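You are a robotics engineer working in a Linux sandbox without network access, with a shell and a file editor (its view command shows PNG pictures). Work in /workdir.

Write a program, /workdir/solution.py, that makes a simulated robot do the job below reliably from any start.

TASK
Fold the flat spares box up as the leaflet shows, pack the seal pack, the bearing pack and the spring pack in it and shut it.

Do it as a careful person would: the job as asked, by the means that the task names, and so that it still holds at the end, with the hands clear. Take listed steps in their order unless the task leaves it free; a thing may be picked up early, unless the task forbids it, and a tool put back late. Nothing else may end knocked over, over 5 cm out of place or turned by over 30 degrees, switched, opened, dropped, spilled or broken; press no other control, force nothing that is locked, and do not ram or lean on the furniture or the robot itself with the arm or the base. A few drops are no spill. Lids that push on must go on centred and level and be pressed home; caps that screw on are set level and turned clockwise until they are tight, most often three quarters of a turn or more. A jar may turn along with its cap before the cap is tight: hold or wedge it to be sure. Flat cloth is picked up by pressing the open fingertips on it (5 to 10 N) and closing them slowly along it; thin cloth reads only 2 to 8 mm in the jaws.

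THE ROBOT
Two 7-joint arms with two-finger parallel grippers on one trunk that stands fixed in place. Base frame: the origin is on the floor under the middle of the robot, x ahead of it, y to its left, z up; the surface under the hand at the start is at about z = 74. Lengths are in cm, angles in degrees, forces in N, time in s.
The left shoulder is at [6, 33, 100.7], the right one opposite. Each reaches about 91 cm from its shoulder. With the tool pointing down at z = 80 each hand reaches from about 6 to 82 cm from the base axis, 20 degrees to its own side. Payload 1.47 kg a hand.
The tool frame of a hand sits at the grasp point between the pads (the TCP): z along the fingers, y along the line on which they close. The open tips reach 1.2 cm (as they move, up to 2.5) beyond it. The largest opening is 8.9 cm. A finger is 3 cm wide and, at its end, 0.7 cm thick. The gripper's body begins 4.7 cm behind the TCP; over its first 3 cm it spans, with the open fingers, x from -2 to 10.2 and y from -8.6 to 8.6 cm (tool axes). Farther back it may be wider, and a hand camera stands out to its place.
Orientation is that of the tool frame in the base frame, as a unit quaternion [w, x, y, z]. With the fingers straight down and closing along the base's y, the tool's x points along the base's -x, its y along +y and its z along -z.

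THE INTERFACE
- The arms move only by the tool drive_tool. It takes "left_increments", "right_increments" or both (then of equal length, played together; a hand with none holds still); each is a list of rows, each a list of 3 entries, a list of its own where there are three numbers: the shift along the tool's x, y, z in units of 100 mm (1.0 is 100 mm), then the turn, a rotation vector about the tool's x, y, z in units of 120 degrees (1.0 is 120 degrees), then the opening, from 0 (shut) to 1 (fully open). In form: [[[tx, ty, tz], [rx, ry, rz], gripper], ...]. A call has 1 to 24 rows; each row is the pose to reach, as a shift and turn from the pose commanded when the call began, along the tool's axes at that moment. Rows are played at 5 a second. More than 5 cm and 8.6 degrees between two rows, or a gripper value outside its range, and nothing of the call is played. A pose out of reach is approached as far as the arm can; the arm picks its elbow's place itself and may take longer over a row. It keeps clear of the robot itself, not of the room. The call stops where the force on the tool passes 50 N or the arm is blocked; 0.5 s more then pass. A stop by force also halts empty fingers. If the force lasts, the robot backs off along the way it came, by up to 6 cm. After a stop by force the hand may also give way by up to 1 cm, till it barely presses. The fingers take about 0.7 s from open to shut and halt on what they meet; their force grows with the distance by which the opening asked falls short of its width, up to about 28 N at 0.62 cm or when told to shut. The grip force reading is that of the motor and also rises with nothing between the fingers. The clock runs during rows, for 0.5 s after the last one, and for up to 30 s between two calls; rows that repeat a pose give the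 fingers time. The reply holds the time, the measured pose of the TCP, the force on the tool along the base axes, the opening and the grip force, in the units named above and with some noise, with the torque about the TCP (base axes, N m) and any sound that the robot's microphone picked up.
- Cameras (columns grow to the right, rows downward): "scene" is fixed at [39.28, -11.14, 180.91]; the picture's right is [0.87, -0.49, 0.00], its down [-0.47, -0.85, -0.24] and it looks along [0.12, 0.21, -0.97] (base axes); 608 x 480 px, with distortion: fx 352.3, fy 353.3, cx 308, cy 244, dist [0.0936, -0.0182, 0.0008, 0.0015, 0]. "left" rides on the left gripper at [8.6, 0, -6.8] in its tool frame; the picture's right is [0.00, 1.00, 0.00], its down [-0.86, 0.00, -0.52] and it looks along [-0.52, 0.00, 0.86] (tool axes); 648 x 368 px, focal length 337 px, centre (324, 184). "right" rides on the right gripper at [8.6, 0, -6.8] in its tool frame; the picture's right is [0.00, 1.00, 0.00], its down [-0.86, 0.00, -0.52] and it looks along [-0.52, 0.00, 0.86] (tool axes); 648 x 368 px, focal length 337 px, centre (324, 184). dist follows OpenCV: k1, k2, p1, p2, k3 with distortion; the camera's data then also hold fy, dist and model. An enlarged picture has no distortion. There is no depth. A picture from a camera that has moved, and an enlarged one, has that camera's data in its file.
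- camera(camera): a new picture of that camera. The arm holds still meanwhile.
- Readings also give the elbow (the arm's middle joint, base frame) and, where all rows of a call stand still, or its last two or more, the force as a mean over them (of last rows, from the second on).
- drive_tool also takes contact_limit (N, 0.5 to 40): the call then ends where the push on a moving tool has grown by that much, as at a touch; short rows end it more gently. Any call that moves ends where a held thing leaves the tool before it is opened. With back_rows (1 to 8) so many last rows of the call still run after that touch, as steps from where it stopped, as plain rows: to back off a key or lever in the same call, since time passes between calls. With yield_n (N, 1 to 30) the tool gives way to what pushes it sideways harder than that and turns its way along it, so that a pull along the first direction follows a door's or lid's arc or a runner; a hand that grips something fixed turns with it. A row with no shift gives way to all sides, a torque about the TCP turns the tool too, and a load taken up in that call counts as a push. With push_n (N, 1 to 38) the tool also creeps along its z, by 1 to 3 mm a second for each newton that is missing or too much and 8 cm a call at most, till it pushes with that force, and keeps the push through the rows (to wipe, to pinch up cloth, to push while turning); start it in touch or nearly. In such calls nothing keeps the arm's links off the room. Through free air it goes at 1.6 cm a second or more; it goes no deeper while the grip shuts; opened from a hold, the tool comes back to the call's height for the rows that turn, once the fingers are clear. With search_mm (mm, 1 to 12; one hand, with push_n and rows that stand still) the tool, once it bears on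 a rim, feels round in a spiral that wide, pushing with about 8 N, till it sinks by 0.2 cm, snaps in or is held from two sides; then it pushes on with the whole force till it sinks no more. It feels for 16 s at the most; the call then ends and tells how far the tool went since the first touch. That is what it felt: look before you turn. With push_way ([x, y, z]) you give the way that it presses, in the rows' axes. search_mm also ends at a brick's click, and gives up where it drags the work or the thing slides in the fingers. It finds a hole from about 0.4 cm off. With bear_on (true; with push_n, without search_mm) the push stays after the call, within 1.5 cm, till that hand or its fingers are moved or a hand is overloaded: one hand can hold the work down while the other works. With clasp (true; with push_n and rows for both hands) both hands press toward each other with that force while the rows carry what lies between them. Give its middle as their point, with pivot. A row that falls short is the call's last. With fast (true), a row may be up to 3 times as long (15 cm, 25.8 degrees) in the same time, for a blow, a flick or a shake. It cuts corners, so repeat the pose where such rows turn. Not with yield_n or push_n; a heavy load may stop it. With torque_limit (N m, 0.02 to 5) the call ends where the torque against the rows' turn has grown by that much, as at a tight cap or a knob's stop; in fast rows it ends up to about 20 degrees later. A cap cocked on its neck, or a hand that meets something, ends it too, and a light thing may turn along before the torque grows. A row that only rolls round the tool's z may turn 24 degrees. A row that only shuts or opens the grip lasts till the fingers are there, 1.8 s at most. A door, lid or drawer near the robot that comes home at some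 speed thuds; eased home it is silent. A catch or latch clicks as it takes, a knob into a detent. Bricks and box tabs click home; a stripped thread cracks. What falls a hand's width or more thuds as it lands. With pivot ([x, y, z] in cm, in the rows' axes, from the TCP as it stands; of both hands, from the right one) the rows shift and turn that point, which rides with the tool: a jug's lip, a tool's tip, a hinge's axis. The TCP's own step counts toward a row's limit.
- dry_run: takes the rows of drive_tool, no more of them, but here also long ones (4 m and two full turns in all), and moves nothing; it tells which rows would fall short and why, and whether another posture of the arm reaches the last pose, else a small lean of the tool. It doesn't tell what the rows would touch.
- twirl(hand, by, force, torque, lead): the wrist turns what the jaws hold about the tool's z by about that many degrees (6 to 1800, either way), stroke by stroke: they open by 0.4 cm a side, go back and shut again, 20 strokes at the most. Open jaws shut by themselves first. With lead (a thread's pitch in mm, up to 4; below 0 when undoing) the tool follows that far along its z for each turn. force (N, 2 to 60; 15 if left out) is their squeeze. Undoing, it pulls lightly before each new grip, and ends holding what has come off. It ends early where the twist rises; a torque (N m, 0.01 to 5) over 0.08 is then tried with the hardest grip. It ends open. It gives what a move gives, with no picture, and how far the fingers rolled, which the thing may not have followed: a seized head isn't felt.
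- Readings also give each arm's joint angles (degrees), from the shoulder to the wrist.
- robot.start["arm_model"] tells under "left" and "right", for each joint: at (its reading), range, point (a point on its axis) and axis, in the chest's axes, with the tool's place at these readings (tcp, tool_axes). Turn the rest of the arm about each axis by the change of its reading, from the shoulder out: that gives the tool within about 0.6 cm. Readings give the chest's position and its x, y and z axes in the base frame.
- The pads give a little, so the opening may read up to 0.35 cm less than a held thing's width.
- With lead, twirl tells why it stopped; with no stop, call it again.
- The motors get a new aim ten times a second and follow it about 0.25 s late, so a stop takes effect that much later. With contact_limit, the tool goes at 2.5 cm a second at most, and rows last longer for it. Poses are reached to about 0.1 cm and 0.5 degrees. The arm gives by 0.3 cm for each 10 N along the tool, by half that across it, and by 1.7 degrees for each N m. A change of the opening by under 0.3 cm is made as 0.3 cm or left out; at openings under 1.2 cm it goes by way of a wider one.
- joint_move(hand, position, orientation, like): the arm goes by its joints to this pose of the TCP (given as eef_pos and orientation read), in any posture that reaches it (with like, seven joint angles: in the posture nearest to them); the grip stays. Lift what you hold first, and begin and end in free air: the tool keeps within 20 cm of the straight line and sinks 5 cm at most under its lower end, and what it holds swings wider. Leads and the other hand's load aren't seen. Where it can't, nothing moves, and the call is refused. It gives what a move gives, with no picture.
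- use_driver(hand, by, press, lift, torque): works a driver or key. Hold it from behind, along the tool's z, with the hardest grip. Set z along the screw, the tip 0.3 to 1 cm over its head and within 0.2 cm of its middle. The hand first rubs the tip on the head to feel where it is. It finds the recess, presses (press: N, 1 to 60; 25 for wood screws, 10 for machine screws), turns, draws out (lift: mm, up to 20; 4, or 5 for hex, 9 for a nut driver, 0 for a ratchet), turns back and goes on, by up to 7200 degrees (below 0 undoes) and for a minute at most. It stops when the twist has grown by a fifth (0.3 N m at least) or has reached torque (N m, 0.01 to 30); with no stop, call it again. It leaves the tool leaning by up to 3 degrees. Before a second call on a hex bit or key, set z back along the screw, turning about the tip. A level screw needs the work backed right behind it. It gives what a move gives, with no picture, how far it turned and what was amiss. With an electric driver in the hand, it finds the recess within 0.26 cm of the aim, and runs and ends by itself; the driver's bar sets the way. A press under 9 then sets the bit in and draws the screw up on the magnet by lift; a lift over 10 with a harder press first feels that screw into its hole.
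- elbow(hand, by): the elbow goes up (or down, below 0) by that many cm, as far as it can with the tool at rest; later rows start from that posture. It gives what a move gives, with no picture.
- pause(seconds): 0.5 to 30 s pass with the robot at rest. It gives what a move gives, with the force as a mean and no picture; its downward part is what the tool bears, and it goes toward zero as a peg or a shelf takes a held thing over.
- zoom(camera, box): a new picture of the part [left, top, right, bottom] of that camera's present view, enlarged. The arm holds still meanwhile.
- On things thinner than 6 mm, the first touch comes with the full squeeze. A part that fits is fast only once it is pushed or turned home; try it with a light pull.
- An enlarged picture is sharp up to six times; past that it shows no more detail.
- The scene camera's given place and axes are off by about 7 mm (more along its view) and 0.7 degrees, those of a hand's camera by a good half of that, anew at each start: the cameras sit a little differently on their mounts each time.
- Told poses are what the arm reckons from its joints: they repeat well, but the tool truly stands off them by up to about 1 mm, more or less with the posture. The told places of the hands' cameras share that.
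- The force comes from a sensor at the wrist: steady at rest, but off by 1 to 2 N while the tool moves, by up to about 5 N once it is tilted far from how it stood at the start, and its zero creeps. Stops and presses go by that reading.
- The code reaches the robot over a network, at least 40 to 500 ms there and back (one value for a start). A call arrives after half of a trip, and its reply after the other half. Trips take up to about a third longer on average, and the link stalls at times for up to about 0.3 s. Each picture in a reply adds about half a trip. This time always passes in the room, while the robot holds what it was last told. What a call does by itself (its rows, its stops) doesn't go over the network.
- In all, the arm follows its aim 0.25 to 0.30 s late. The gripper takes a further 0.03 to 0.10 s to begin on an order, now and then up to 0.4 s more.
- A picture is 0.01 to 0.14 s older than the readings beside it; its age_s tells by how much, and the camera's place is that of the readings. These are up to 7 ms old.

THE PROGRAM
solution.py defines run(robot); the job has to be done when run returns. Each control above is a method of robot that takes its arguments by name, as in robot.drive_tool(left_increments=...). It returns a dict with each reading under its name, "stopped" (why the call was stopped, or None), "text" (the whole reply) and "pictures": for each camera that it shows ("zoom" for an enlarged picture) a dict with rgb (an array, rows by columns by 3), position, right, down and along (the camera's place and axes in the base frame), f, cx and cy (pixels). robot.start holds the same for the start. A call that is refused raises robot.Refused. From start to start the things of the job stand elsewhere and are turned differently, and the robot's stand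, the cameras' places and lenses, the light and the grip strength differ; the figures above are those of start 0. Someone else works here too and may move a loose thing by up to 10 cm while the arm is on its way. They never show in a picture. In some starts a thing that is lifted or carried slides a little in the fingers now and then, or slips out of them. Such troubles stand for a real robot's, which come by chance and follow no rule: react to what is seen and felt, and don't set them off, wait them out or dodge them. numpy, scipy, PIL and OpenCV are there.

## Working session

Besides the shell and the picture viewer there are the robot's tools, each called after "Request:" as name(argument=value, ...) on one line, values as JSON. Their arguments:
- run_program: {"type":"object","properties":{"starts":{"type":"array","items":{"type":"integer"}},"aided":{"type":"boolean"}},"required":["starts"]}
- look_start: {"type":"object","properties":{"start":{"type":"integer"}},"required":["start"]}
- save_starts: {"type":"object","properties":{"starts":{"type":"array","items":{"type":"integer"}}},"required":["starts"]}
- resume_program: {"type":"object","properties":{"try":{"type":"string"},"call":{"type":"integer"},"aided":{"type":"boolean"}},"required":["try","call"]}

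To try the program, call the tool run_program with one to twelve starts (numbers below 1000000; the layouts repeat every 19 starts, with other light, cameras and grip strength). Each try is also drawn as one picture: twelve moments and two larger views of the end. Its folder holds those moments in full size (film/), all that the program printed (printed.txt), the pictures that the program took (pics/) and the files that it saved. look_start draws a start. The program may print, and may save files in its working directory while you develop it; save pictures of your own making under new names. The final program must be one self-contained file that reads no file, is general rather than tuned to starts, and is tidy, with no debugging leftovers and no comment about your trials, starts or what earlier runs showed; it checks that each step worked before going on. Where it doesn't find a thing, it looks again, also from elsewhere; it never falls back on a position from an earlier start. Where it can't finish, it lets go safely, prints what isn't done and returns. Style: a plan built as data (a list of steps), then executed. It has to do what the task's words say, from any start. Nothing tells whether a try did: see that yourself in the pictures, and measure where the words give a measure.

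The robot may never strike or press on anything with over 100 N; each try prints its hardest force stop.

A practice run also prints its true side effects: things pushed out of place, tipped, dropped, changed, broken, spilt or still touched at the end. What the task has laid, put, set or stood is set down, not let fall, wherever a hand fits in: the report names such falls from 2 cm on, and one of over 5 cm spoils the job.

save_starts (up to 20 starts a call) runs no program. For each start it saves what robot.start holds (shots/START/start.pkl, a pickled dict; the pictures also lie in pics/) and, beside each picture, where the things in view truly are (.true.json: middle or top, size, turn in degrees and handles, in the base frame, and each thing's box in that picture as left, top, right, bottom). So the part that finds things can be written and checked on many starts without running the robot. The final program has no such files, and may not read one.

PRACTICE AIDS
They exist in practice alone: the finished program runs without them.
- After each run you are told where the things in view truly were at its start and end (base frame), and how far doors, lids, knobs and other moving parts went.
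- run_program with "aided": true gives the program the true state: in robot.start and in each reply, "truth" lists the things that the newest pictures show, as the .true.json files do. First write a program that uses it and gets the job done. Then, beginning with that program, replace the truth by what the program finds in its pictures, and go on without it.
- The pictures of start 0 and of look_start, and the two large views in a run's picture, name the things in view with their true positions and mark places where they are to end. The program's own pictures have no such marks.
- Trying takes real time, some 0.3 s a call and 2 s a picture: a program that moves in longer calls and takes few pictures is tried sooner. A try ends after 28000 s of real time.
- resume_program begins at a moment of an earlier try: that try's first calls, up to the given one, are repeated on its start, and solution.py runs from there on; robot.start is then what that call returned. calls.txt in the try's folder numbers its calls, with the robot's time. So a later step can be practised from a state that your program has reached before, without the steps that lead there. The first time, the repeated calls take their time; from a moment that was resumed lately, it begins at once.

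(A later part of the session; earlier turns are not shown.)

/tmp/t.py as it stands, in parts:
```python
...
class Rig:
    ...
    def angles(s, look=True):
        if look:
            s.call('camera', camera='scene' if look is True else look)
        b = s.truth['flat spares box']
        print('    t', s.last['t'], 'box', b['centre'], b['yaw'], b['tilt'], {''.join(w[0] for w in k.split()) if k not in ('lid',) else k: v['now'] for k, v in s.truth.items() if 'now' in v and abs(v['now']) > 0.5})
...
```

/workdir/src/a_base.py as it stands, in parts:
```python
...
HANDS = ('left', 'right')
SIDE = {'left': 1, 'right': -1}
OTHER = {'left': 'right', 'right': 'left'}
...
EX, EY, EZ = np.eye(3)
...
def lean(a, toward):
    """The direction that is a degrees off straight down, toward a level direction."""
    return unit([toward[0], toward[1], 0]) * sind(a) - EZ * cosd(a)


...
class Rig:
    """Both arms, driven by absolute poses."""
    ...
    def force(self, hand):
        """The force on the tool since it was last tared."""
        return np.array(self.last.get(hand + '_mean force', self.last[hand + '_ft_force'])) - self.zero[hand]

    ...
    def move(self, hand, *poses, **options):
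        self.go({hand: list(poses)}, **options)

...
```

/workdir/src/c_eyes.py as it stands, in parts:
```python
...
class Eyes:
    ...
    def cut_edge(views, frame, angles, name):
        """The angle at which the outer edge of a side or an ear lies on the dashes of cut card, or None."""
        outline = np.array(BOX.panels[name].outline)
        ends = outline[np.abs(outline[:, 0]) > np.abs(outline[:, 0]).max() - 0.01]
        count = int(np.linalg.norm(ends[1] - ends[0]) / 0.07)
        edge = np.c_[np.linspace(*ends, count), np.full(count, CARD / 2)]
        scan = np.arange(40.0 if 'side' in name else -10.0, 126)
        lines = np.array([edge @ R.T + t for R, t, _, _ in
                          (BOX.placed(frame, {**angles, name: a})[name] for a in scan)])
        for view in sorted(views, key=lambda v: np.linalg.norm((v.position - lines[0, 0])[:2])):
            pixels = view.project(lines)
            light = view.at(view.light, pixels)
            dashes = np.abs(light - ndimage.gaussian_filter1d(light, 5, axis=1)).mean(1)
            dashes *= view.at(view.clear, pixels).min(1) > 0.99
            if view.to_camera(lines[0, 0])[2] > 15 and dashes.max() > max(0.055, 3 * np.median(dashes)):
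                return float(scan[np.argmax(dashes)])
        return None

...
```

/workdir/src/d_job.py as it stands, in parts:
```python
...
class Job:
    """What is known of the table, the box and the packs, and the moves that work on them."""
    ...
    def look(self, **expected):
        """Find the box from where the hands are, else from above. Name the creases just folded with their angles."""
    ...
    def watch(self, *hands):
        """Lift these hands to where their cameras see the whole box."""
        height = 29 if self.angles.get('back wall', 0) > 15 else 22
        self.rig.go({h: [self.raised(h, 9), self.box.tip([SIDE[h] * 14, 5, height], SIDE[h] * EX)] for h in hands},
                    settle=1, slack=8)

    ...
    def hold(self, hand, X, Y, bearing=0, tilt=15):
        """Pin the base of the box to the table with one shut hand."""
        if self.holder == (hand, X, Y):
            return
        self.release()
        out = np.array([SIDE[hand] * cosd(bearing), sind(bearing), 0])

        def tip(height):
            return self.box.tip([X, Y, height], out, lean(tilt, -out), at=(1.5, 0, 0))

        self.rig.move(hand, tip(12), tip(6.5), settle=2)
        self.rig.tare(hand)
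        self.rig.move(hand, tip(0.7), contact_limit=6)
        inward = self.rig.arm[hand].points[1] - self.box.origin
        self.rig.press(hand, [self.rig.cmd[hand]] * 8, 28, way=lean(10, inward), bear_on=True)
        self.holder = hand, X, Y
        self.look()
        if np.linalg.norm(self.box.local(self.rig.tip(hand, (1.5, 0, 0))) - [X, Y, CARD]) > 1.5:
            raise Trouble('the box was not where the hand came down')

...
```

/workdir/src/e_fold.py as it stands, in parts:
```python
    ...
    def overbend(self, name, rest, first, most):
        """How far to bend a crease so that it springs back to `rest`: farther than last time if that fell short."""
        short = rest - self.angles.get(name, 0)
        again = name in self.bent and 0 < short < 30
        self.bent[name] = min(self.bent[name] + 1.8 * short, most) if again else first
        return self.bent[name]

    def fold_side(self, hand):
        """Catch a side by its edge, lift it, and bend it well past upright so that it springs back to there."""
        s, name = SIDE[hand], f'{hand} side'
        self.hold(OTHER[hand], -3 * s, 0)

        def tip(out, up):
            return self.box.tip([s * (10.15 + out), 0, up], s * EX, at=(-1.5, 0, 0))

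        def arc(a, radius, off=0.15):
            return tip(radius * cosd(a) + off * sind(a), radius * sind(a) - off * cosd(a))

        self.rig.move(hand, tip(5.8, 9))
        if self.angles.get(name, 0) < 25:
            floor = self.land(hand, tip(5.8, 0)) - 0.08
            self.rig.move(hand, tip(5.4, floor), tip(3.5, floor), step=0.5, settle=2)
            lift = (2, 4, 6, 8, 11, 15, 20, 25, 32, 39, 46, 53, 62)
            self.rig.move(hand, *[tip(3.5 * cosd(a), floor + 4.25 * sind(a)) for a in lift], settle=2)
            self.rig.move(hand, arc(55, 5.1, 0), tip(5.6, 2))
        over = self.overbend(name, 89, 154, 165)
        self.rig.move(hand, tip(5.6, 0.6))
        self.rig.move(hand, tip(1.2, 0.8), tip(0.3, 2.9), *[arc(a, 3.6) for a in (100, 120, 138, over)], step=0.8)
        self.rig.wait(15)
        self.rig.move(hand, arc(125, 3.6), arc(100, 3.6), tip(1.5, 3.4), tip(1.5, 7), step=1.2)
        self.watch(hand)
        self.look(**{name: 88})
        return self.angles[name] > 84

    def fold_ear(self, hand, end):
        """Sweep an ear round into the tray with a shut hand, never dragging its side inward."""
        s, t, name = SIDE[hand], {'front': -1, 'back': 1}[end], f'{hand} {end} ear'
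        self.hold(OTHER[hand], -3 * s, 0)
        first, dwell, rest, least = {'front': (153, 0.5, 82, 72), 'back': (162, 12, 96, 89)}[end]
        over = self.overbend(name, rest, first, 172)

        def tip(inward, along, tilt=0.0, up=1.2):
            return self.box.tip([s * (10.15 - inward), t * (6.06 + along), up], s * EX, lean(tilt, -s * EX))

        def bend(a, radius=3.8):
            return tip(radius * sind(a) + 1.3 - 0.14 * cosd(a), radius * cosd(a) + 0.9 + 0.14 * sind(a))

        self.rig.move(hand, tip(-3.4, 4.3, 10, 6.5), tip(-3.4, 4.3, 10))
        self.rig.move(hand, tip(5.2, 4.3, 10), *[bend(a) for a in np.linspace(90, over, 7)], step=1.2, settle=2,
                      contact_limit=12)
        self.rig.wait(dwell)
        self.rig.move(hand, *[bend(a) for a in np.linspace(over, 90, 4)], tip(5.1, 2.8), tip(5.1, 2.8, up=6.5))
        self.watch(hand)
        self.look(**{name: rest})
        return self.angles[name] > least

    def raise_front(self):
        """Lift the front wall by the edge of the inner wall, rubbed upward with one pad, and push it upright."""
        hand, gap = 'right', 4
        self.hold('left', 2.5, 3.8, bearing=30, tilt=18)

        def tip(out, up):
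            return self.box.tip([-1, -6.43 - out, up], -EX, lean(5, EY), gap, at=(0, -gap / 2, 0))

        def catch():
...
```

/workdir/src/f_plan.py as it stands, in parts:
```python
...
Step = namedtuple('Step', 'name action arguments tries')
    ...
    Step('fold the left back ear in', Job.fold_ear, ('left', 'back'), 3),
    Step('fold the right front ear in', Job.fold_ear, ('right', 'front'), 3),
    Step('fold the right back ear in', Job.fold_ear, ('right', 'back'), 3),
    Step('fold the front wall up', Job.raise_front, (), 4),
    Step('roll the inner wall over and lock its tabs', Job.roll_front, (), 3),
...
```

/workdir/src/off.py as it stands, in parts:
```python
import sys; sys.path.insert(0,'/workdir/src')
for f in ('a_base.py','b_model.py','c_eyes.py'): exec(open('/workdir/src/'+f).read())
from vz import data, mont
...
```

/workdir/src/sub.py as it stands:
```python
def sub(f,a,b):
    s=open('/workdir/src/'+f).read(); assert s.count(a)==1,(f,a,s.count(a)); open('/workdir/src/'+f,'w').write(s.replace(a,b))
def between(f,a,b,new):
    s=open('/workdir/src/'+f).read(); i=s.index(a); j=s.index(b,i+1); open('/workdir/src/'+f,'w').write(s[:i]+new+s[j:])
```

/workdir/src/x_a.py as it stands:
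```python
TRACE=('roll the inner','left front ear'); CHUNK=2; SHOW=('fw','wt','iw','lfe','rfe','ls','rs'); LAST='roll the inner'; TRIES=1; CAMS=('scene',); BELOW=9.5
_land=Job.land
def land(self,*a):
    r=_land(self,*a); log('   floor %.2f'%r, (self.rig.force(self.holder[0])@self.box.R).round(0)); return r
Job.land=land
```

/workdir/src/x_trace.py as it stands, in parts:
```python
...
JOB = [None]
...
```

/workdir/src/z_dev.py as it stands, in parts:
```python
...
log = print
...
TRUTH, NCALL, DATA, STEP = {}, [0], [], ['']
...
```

```bash
cd /workdir/src && cat > /tmp/e.py <<'E'
from sub import *
sub('c_eyes.py',"else -10.0, 126)","else -40.0, 126)")
sub('d_job.py',"lean(10, inward)","lean(18, inward)")
sub('e_fold.py',"self.overbend(name, 89, 154, 165)","self.overbend(name, 88, 153, 162)")
sub('e_fold.py',"        self.look(**{name: 88})\n","        self.look(**{name: 88, f'{hand} front ear': -15, f'{hand} back ear': -15})\n")
sub('e_fold.py',"""        self.rig.move(hand, tip(-3.4, 4.3, 10, 6.5), tip(-3.4, 4.3, 10))
        self.rig.move(hand, tip(5.2, 4.3, 10), *[bend(a) for a in np.linspace(90, over, 7)], step=1.2, settle=2,
                      contact_limit=12)
""","""        self.rig.move(hand, tip(-6.5, 4.3, 10, 7), tip(-6.5, 4.3, 10, 5.5))
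        self.rig.move(hand, tip(-6.5, 4.3, 10), tip(5.2, 4.3, 10), *[bend(a) for a in np.linspace(90, over, 7)],
                      step=1.2, settle=2, contact_limit=12)
""")
sub('e_fold.py',"""    def raise_front(self):""","""    def square_side(self, hand):
        \"\"\"Push a side upright again; the front wall needs its ends to bear on.\"\"\"
        s, name = SIDE[hand], f'{hand} side'
        self.hold(OTHER[hand], -3 * s, 0)

        def tip(out, up):
            return self.box.tip([s * (10.15 + out), 0, up], s * EX, at=(-1.5, 0, 0))

        self.rig.move(hand, tip(3, 7), tip(3, 2.5))
        self.rig.move(hand, tip(0.1, 2.5), step=1, settle=8)
        self.rig.move(hand, tip(2, 2.5), tip(2, 7))
        self.watch(hand)
        self.look(**{name: 87})
        return self.angles[name] > 83

    def raise_front(self):""")
sub('f_plan.py',"""    Step('fold the right front ear in'""","""    Step('stand the left side upright', Job.square_side, ('left',), 3),
    Step('fold the right front ear in'""")
sub('f_plan.py',"""    Step('fold the front wall up'""","""    Step('stand the right side upright', Job.square_side, ('right',), 3),
    Step('fold the front wall up'""")
E
./py /tmp/e.py; sed -i "s/TRACE=('roll the inner','left front ear')/WHO=('right',); TRACE=('roll the inner',)/" x_a.py; ./mk 054_start4 "right side" x_a.py x_trace.py
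```

```text
fold the right side up call 113
```

Request:
resume_program(try="054_start4", call=113, aided=true)

```text
start 4: the program ran to its end; ended at 245 s after 44 calls; force stops 1, the hardest at 50 N; side effects: none; picture: runs/059_start4/film.png
truly, at the start (base frame, cm): flat spares box middle [53.5, -15.4, 74.1], turned -92.0 degrees; seal pack middle [47.8, 11.5, 74.9], turned -27.0 degrees; flat spares box inside top [53.7, -15.4, 74.3], turned -92.0 degrees; bearing pack middle [60.9, -40.7, 74.9], turned 86.0 degrees; spring pack middle [77.0, -44.8, 74.9], turned 82.0 degrees; flat spares box left side middle [53.9, -2.8, 74.1], turned to 0.0 degrees (shut 90.0, open 0.0); flat spares box left back ear middle [62.7, -3.1, 74.1], turned to 0.0 degrees (shut 90.0, open 0.0); flat spares box left front ear middle [44.9, -2.6, 74.1], turned to -0.0 degrees (shut 90.0, open 0.0); flat spares box right front ear middle [44.2, -27.7, 74.1], turned to -0.0 degrees (shut 90.0, open 0.0); flat spares box right side middle [53.2, -28.0, 74.1], turned to 0.0 degrees (shut 90.0, open 0.0); flat spares box left lid wing middle [71.3, -4.4, 74.1], turned to 0.0 degrees (shut 90.0, open 0.0); flat spares box right back ear middle [61.9, -28.2, 74.1], turned to 0.0 degrees (shut 90.0, open 0.0); flat spares box back wall middle [62.4, -15.7, 74.1], turned to -0.0 degrees (shut 90.0, open 0.0); flat spares box front wall middle [44.7, -15.1, 74.1], turned to -0.0 degrees (shut 90.0, open 0.0); flat spares box wall top middle [42.0, -15.1, 74.1], turned to -0.0 degrees (shut 90.0, open 0.0); flat spares box inner wall middle [39.3, -15.0, 74.1], turned to -0.0 degrees (shut 90.0, open 0.0)
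truly, at the end (base frame, cm): flat spares box middle [53.0, -10.7, 74.2], turned 90.0 degrees; flat spares box inside top [52.9, -10.7, 74.3], turned 90.0 degrees; bearing pack middle [60.9, -40.7, 74.9], turned 86.0 degrees; spring pack middle [70.9, -44.7, 74.9], turned 81.0 degrees; flat spares box left back ear middle [44.3, -21.6, 76.5], turned to -13.2 degrees (shut 90.0, open 0.0); flat spares box left side middle [53.0, -21.0, 76.6], turned to 87.2 degrees (shut 90.0, open 0.0); flat spares box right back ear middle [44.3, 1.8, 74.4], turned to 0.1 degrees (shut 90.0, open 0.0); flat spares box right side middle [53.1, 1.8, 74.4], turned to 6.0 degrees (shut 90.0, open 0.0); flat spares box left front ear middle [61.9, -21.7, 76.5], turned to -13.2 degrees (shut 90.0, open 0.0); flat spares box left lid wing middle [35.6, -22.2, 74.1], turned to 0.0 degrees (shut 90.0, open 0.0); flat spares box back wall middle [44.2, -10.7, 74.2], turned to 0.1 degrees (shut 90.0, open 0.0); flat spares box right lid wing middle [35.7, 0.8, 74.1], turned to 0.0 degrees (shut 90.0, open 0.0); flat spares box right front ear middle [62.1, 1.8, 74.4], turned to 0.0 degrees (shut 90.0, open 0.0); flat spares box lid middle [35.9, -10.7, 74.1], turned to -0.4 degrees (shut 90.0, open 0.0); flat spares box front wall middle [61.9, -10.8, 74.2], turned to 0.1 degrees (shut 90.0, open 0.0); flat spares box wall top middle [64.6, -10.8, 74.2], turned to -0.0 degrees (shut 90.0, open 0.0)
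truly, parts that move: flat spares box left side turns from 90 (shut) to 0 (open) degrees: 0 at the start, 0 to 146.7 on the way, 87.2 at the end; flat spares box left back ear turns from 90 (shut) to 0 (open) degrees: 0 at the start, -27.9 to 0 on the way, -13.2 at the end; flat spares box left front ear turns from 90 (shut) to 0 (open) degrees: -0 at the start, -27.9 to -0 on the way, -13.2 at the end; flat spares box right front ear turns from 90 (shut) to 0 (open) degrees: -0 at the start, -0 to -0 on the way, 0 at the end; flat spares box right side turns from 90 (shut) to 0 (open) degrees: 0 at the start, 0 to 6 on the way, 6 at the end; flat spares box left lid wing turns from 90 (shut) to 0 (open) degrees: 0 at the start, 0 to 0 on the way, 0 at the end; flat spares box right back ear turns from 90 (shut) to 0 (open) degrees: 0 at the start, 0 to 0.1 on the way, 0.1 at the end; flat spares box back wall turns from 90 (shut) to 0 (open) degrees: -0 at the start, -0 to 0.1 on the way, 0.1 at the end
```

```bash
cd /workdir/src && ./lg | cut -c1-150 | tr -s ' ' | sed 's/ box \[.*//; s/ err.*|/ |/; s/ fw 0 wt -*0 iw -*0//'
```

```text
== runs/059_start4
[113] t=160 fold the right side up
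 [118] look 0.99/198 at 52.8 -8.9 90 |
 floor -0.02 [ 4. 6. 32.]
 [132] look 0.90/157 at 53.0 -8.8 90 | rs 88(+0) rfe -13(+0) rbe -13(+3)
[132] t=206 fold the left side up
 [139] look 0.77/167 at 52.6 -8.6 90 | rbe -13(+3)
 floor -0.03 [-1. 5. 31.]
 [148] STOP stopped in row 8 (right hand): the force on the tool passed its limit at 50 N (the readings are from after the stop); the commande
fold the left side up: stopped in row 8 (right hand): the force on the tool passed its limit at 50 N (the readings are from after the stop); the comma
 [157] look 0.86/327 at 53.1 -10.7 90 | ls 6(-6)
Not done: fold the left side up; fold the left front ear in; fold the left back ear in; stand the left side upright; fold the right front ear in; fold
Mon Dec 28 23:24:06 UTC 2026
```

```bash
cd /workdir/src && sed -i 's/\* 8, 28, way=lean(18, inward)/* 8, 23, way=lean(8, inward)/' d_job.py; cat >> x_a.py <<'E'
_mv=Rig.move
def mv(self,hand,*p,**k):
    _mv(self,hand,*p,**k)
    if 'side up' in STEP[0] and JOB[0].holder and k.get('settle')==2: log('     F',*[(self.force(h)@JOB[0].box.R).round(0) for h in HANDS])
Rig.move=mv
E
./mk 054_start4 "right side" x_a.py x_trace.py
```

```text
fold the right side up call 113
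```

Request:
resume_program(try="054_start4", call=113, aided=true)

```text
start 4: the program ran to its end; ended at 211 s after 22 calls; force stops 0; side effects: none; picture: runs/060_start4/film.png
truly, at the start (base frame, cm): flat spares box middle [53.5, -15.4, 74.1], turned -92.0 degrees; seal pack middle [47.8, 11.5, 74.9], turned -27.0 degrees; flat spares box inside top [53.7, -15.4, 74.3], turned -92.0 degrees; bearing pack middle [60.9, -40.7, 74.9], turned 86.0 degrees; spring pack middle [77.0, -44.8, 74.9], turned 82.0 degrees; flat spares box left side middle [53.9, -2.8, 74.1], turned to 0.0 degrees (shut 90.0, open 0.0); flat spares box left back ear middle [62.7, -3.1, 74.1], turned to 0.0 degrees (shut 90.0, open 0.0); flat spares box left front ear middle [44.9, -2.6, 74.1], turned to -0.0 degrees (shut 90.0, open 0.0); flat spares box right front ear middle [44.2, -27.7, 74.1], turned to -0.0 degrees (shut 90.0, open 0.0); flat spares box right side middle [53.2, -28.0, 74.1], turned to 0.0 degrees (shut 90.0, open 0.0); flat spares box left lid wing middle [71.3, -4.4, 74.1], turned to 0.0 degrees (shut 90.0, open 0.0); flat spares box right back ear middle [61.9, -28.2, 74.1], turned to 0.0 degrees (shut 90.0, open 0.0); flat spares box back wall middle [62.4, -15.7, 74.1], turned to -0.0 degrees (shut 90.0, open 0.0); flat spares box front wall middle [44.7, -15.1, 74.1], turned to -0.0 degrees (shut 90.0, open 0.0); flat spares box wall top middle [42.0, -15.1, 74.1], turned to -0.0 degrees (shut 90.0, open 0.0); flat spares box inner wall middle [39.3, -15.0, 74.1], turned to -0.0 degrees (shut 90.0, open 0.0)
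truly, at the end (base frame, cm): flat spares box middle [53.0, -8.2, 74.2], turned 90.0 degrees; seal pack middle [47.5, 19.9, 74.9], turned -27.0 degrees; flat spares box inside top [52.8, -8.2, 74.3], turned 90.0 degrees; bearing pack middle [60.9, -40.7, 74.9], turned 86.0 degrees; spring pack middle [70.9, -44.7, 74.9], turned 81.0 degrees; flat spares box left back ear middle [44.2, -18.6, 76.5], turned to -0.5 degrees (shut 90.0, open 0.0); flat spares box left side middle [53.0, -18.6, 76.6], turned to 83.3 degrees (shut 90.0, open 0.0); flat spares box front wall middle [61.8, -8.2, 74.2], turned to 0.0 degrees (shut 90.0, open 0.0); flat spares box back wall middle [44.1, -8.2, 74.2], turned to 0.0 degrees (shut 90.0, open 0.0); flat spares box right side middle [52.9, 4.4, 74.2], turned to 0.0 degrees (shut 90.0, open 0.0); flat spares box left front ear middle [62.0, -18.6, 76.5], turned to -0.5 degrees (shut 90.0, open 0.0); flat spares box wall top middle [64.5, -8.2, 74.2], turned to -0.0 degrees (shut 90.0, open 0.0); flat spares box left lid wing middle [35.6, -19.7, 74.1], turned to 0.0 degrees (shut 90.0, open 0.0); flat spares box right back ear middle [44.2, 4.4, 74.2], turned to 0.1 degrees (shut 90.0, open 0.0); flat spares box right front ear middle [61.9, 4.4, 74.2], turned to 0.0 degrees (shut 90.0, open 0.0); flat spares box inner wall middle [67.2, -8.2, 74.2], turned to 0.0 degrees (shut 90.0, open 0.0)
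truly, parts that move: flat spares box left side turns from 90 (shut) to 0 (open) degrees: 0 at the start, 0 to 139.9 on the way, 83.3 at the end; flat spares box left back ear turns from 90 (shut) to 0 (open) degrees: 0 at the start, -11.3 to 0 on the way, -0.5 at the end; flat spares box left front ear turns from 90 (shut) to 0 (open) degrees: -0 at the start, -11.3 to -0 on the way, -0.5 at the end; flat spares box right front ear turns from 90 (shut) to 0 (open) degrees: -0 at the start, -0 to -0 on the way, 0 at the end; flat spares box right side turns from 90 (shut) to 0 (open) degrees: 0 at the start, 0 to 0 on the way, 0 at the end; flat spares box left lid wing turns from 90 (shut) to 0 (open) degrees: 0 at the start, 0 to 0 on the way, 0 at the end; flat spares box right back ear turns from 90 (shut) to 0 (open) degrees: 0 at the start, 0 to 0.1 on the way, 0.1 at the end; flat spares box back wall turns from 90 (shut) to 0 (open) degrees: -0 at the start, -0 to -0 on the way, 0 at the end
```

```bash
cd /workdir/src && ./lg | cut -c1-150 | tr -s ' ' | sed 's/ box \[.*//; s/ err.*|/ |/; s/ fw 0 wt -*0 iw -*0//'
```

```text
== runs/060_start4
[113] t=160 fold the right side up
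 [118] look 0.99/197 at 52.8 -9.0 90 |
 floor -0.02 [ 4. 6. 23.]
 F [ 5. 6. 23.] [-16. 3. 9.]
 F [ 7. 6. 24.] [-15. 5. 13.]
 [132] look 0.97/173 at 53.3 -8.2 90 | rs 83(+1) rfe -0(+0) rbe -0(+2)
fold the right side up: it did not work
Not done: fold the right side up; fold the left side up; fold the left front ear in; fold the left back ear in; stand the left side upright; fold the 
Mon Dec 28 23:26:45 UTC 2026
```

```bash
cd /workdir/src; ls; wc -l *.py; cat a_base.py
```

```text
a_base.py
b_model.py
c_eyes.py
d_job.py
e_fold.py
f_plan.py
lg
mk
off.py
py
res.py
sm
sub.py
t_survey.py
vz.py
x_a.py
x_b.py
x_ren.py
x_trace.py
z_dev.py
  288 a_base.py
   93 b_model.py
  259 c_eyes.py
  444 d_job.py
  383 e_fold.py
   62 f_plan.py
   20 off.py
   20 res.py
    4 sub.py
   34 t_survey.py
   14 vz.py
   10 x_a.py
   41 x_b.py
    1 x_ren.py
   29 x_trace.py
   98 z_dev.py
 1800 total
"""Fold the flat spares box up, pack the three packs in it and shut it.

Lengths are in cm, angles in degrees, forces in N. The box frame has its origin under the middle of the
base panel, X along the front wall, Y toward the lid and z up. The box is worked with its lid toward the
robot, so the left hand is on its +X side.
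"""
import math
import re
from collections import namedtuple

import cv2
import numpy as np
from scipy import ndimage
from scipy.spatial.transform import Rotation

HANDS = ('left', 'right')
SIDE = {'left': 1, 'right': -1}
OTHER = {'left': 'right', 'right': 'left'}
MAX_GAP = 8.9
EX, EY, EZ = np.eye(3)


class Trouble(Exception):
    """A move or a look did not go as planned."""


# ---------------------------------------------------------------- geometry

def sind(a):
    return math.sin(math.radians(a))


def cosd(a):
    return math.cos(math.radians(a))


def wrap(a):
    return (a + 180) % 360 - 180


def unit(v):
    v = np.asarray(v, float)
    return v / np.linalg.norm(v)


def heading(a):
    return np.array([cosd(a), sind(a), 0.0])


def bearing_of(v):
    return math.degrees(math.atan2(v[1], v[0]))


def turn(axis, a):
    return Rotation.from_rotvec(unit(axis) * math.radians(a)).as_matrix()


def lean(a, toward):
    """The direction that is a degrees off straight down, toward a level direction."""
    return unit([toward[0], toward[1], 0]) * sind(a) - EZ * cosd(a)


def aim(z, x):
    """The tool orientation with its fingers along z and its camera toward x."""
    z = unit(z)
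    x = unit(np.asarray(x, float) - z * np.dot(x, z))
    return np.column_stack([x, np.cross(z, x), z])


def tip_reach(gap):
    """How far the fingertips stand beyond the TCP at this opening."""
    return float(np.interp(gap, [0, 1, 2, 3, 4, 5, 6, 7, 8, 8.9],
                           [2.46, 2.53, 2.56, 2.53, 2.46, 2.34, 2.16, 1.93, 1.62, 1.28]))


class Pose:
    """A place and orientation of a TCP, with the opening of the fingers."""

    def __init__(self, p, R, gap):
        self.p, self.R, self.gap = np.array(p, float), np.array(R, float), float(gap)

    def moved(self, shift):
        return Pose(self.p + shift, self.R, self.gap)

    def opened(self, gap):
        return Pose(self.p, self.R, gap)

    def backed(self, length):
        return self.moved(-self.R[:, 2] * length)

    def distance(self, other):
        angle = Rotation.from_matrix(self.R.T @ other.R).magnitude()
        return np.linalg.norm(other.p - self.p), math.degrees(angle)

    def toward(self, other, t, swing=0.0):
        """The pose part of the way to another, turning about the vertical by `swing` and else the shortest way."""
        spin = Rotation.from_matrix(self.R.T @ turn(EZ, -swing) @ other.R).as_rotvec()
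        R = turn(EZ, swing * t) @ self.R @ Rotation.from_rotvec(spin * t).as_matrix()
        return Pose(self.p + (other.p - self.p) * t, R, self.gap + (other.gap - self.gap) * t)


class Frame:
    """An upright frame whose origin lies on the table."""

    def __init__(self, x, y, z, yaw):
        self.origin, self.yaw = np.array([x, y, z], float), yaw
        self.R = turn(EZ, yaw)

    def point(self, p):
        return self.origin + np.asarray(p, float) @ self.R.T

    def local(self, p):
        return (np.asarray(p, float) - self.origin) @ self.R

    def tip(self, p, x, z=-EZ, gap=0.0, at=(0, 0, 0)):
        """The pose that puts the fingertip (or the spot `at` off it, in tool axes) on the point p."""
        R = self.R @ aim(z, x)
        return Pose(self.point(p) - R @ (EZ * tip_reach(gap) + at), R, gap)


# ---------------------------------------------------------------- the arms

class Arm:
    """The kinematics of one arm, to choose its posture and to tell what it can reach."""

    def __init__(self, model, chest):
        self.zero = np.array(model['at'], float)
        self.limits = np.array(model['range'], float)
        self.points = np.array(model['point'], float) + chest
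        self.axes = np.array([unit(a) for a in model['axis']])
        self.tcp = np.array(model['tcp'], float) + chest
        u, _, vt = np.linalg.svd(np.array(model['tool_axes'], float).T)
        self.tool = u @ vt

    def forward(self, q):
        turns = Rotation.from_rotvec(self.axes * np.radians(q - self.zero)[:, None]).as_matrix()
        R, t, points, axes = np.eye(3), np.zeros(3), [], []
        for T, point, axis in zip(turns, self.points, self.axes):
            points.append(R @ point + t)
            axes.append(R @ axis)
            t, R = t + R @ (point - T @ point), R @ T
        return R @ self.tcp + t, R @ self.tool, np.array(points), np.array(axes)

    def inverse(self, pose, q):
        q = np.array(q, float)
        for _ in range(60):
            p, R, points, axes = self.forward(q)
            error = np.r_[(pose.p - p) / 30, Rotation.from_matrix(pose.R @ R.T).as_rotvec()]
            J = np.vstack([np.cross(axes, p - points).T / 30, axes.T])
            inverse = J.T @ np.linalg.inv(J @ J.T + 1e-4 * np.eye(6))
            relax = -np.radians(q) * [0, 0, 1, 0, 0.3, 0, 0]
            step = inverse @ error + 0.3 * (relax - inverse @ (J @ relax))
            size = np.abs(step).max()
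            q = np.clip(q + np.degrees(step) * min(1, 0.3 / (size + 1e-9)),
                        self.limits[:, 0] + 2, self.limits[:, 1] - 2)
            if size < 1e-3:
                break
        return q, np.linalg.norm(error[:3]) * 30 + np.degrees(np.linalg.norm(error[3:])) * 0.3

    def posture(self, pose):
        """Joint angles for a pose, elbow up and wrist little twisted."""
        out = pose.p - pose.R[:, 2] * 25 - self.points[0]
        swing = bearing_of(out) * self.axes[0][2]
        tries = [self.inverse(pose, [swing, 10, 0, 90, 0, 70, roll]) for roll in (-120, 0, 120)]
        return min(tries, key=lambda t: t[1] * 100 + np.abs(t[0]) @ [0, 0, 1, 0, 1, 0, 0.3])[0]

    def twist(self, pose):
        """How far the wrist is rolled in a pose with the fingers down; it cannot pass half a turn."""
        return wrap(bearing_of(pose.R[:, 0]) - bearing_of(pose.p - self.points[1]))

    def swing(self, a, b):
        """The turn about the vertical between two poses where the wrist has to go the long way round, else 0."""
        roll = self.twist(b) - self.twist(a)
        swing = roll + wrap(bearing_of(b.p - self.points[1]) - bearing_of(a.p - self.points[1]))
        return swing if abs(swing) > 150 and max(a.R[2, 2], b.R[2, 2]) < -0.8 else 0.0

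    def spare_reach(self, pose):
        """How much farther from its shoulder the wrist could go in this pose."""
        z = pose.R[:, 2]
        out = pose.p - z * 24.7 - self.points[1]
        return 63.0 - math.hypot(out @ z, np.linalg.norm(out - z * (out @ z)) - 7.6)


class Rig:
    """Both arms, driven by absolute poses."""

    def __init__(self, robot):
        self.robot = robot
        self.last = robot.start
        self.heard = ''
        chest = np.array(robot.start['chest position'])
        self.arm = {h: Arm(robot.start['arm_model'][h], chest) for h in HANDS}
        self.cmd = {h: self.measured(h) for h in HANDS}
        self.zero = {h: np.zeros(3) for h in HANDS}

    def call(self, name, **args):
        try:
            reply = getattr(self.robot, name)(**args)
        except self.robot.Refused as why:
            raise Trouble(f'{name} was refused: {why}')
        if 'left_eef_pos' in reply:
            self.last = reply
        self.heard += ' '.join(line for line in reply['text'].splitlines() if 'heard' in line)
        return reply

    def measured(self, hand):
        w, x, y, z = self.last[hand + '_orientation']
        return Pose(self.last[hand + '_eef_pos'], Rotation.from_quat([x, y, z, w]).as_matrix(),
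                    self.last[hand + '_finger_gap'])

    def gap(self, hand):
        return self.last[hand + '_finger_gap']

    def tip(self, hand, at=(0, 0, 0)):
        pose = self.measured(hand)
        return pose.p + pose.R @ (EZ * tip_reach(self.cmd[hand].gap) + at)

    def force(self, hand):
        """The force on the tool since it was last tared."""
        return np.array(self.last.get(hand + '_mean force', self.last[hand + '_ft_force'])) - self.zero[hand]

    def tare(self, hand):
        self.zero[hand] = self.zero[hand] + self.force(hand)

    def sync(self, hand):
        self.cmd[hand] = self.measured(hand).opened(self.cmd[hand].gap)

    def wait(self, seconds):
        self.call('pause', seconds=seconds)

    def rows(self, hand, poses):
        base = self.cmd[hand]
        return [[(base.R.T @ (q.p - base.p) / 10).tolist(),
                 (Rotation.from_matrix(base.R.T @ q.R).as_rotvec(degrees=True) / 120).tolist(),
                 float(np.clip(q.gap / MAX_GAP, 0, 1))] for q in poses]

    def go(self, ways, step=4.0, settle=0, carrying=False, slack=0.4, **options):
        """Take each hand through its list of poses, together; then stand still for `settle` rows."""
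        at, path = {h: self.cmd[h] for h in ways}, []
        for i in range(max(map(len, ways.values()))):
            to = {h: way[min(i, len(way) - 1)] for h, way in ways.items()}
            swings = {h: self.arm[h].swing(at[h], to[h]) for h in ways}
            spans = [(*at[h].distance(to[h]), 1.15 * abs(swings[h])) for h in ways]
            n = max(1, *(math.ceil(max(d / step, a / 8, b / 8) - 1e-6) for d, a, b in spans))
            path += [{h: at[h].toward(to[h], (k + 1) / n, swings[h]) for h in ways} for k in range(n)]
            at = to
        path += [at] * settle
        while path:
            part = path[:24 if len(path) <= 24 else min(24, len(path) - settle - 1)]
            rows = {h + '_increments': self.rows(h, [row[h] for row in part]) for h in ways}
            reply = self.call('drive_tool', **rows, **options)
            stopped, played = reply['stopped'], len(part)
            if stopped or 'out of reach' in reply['text']:
                row = re.search(r'row (\d+)', stopped or '')
                played = int(row.group(1)) if row else played
                for h in ways:
                    self.cmd[h] = self.measured(h).opened(part[played - 1][h].gap)
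                if stopped and (carrying or 'left the tool' not in stopped):
                    raise Trouble(stopped)
                if not stopped and max(self.cmd[h].distance(part[-1][h])[0] for h in ways) > slack:
                    raise Trouble('a pose is out of reach')
            else:
                self.cmd.update(part[-1])
            path = path[played:]

    def move(self, hand, *poses, **options):
        self.go({hand: list(poses)}, **options)

    def press(self, hand, poses, force, way=None, **options):
        """Go through poses while pushing along `way` (the fingers, if none is given) with this force."""
        R = self.cmd[hand].R
        if way is None:
            way = R[:, 2]
        else:
            options['push_way'] = (R.T @ way).tolist()
        self.go({hand: poses}, push_n=float(np.clip(force - self.zero[hand] @ way, 1, 38)), **options)
        self.sync(hand)

    def hop(self, hand, pose):
        """Go to a pose in free air by the joints, into the usual posture."""
        x, y, z, w = Rotation.from_matrix(pose.R).as_quat()
        reply = self.call('joint_move', hand=hand, position=pose.p.tolist(), orientation=[w, x, y, z],
                          like=self.arm[hand].posture(pose).tolist())
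        self.sync(hand)
        if reply['stopped']:
            raise Trouble(reply['stopped'])
        if abs(self.cmd[hand].gap - pose.gap) > 0.2:
            self.move(hand, pose)
```

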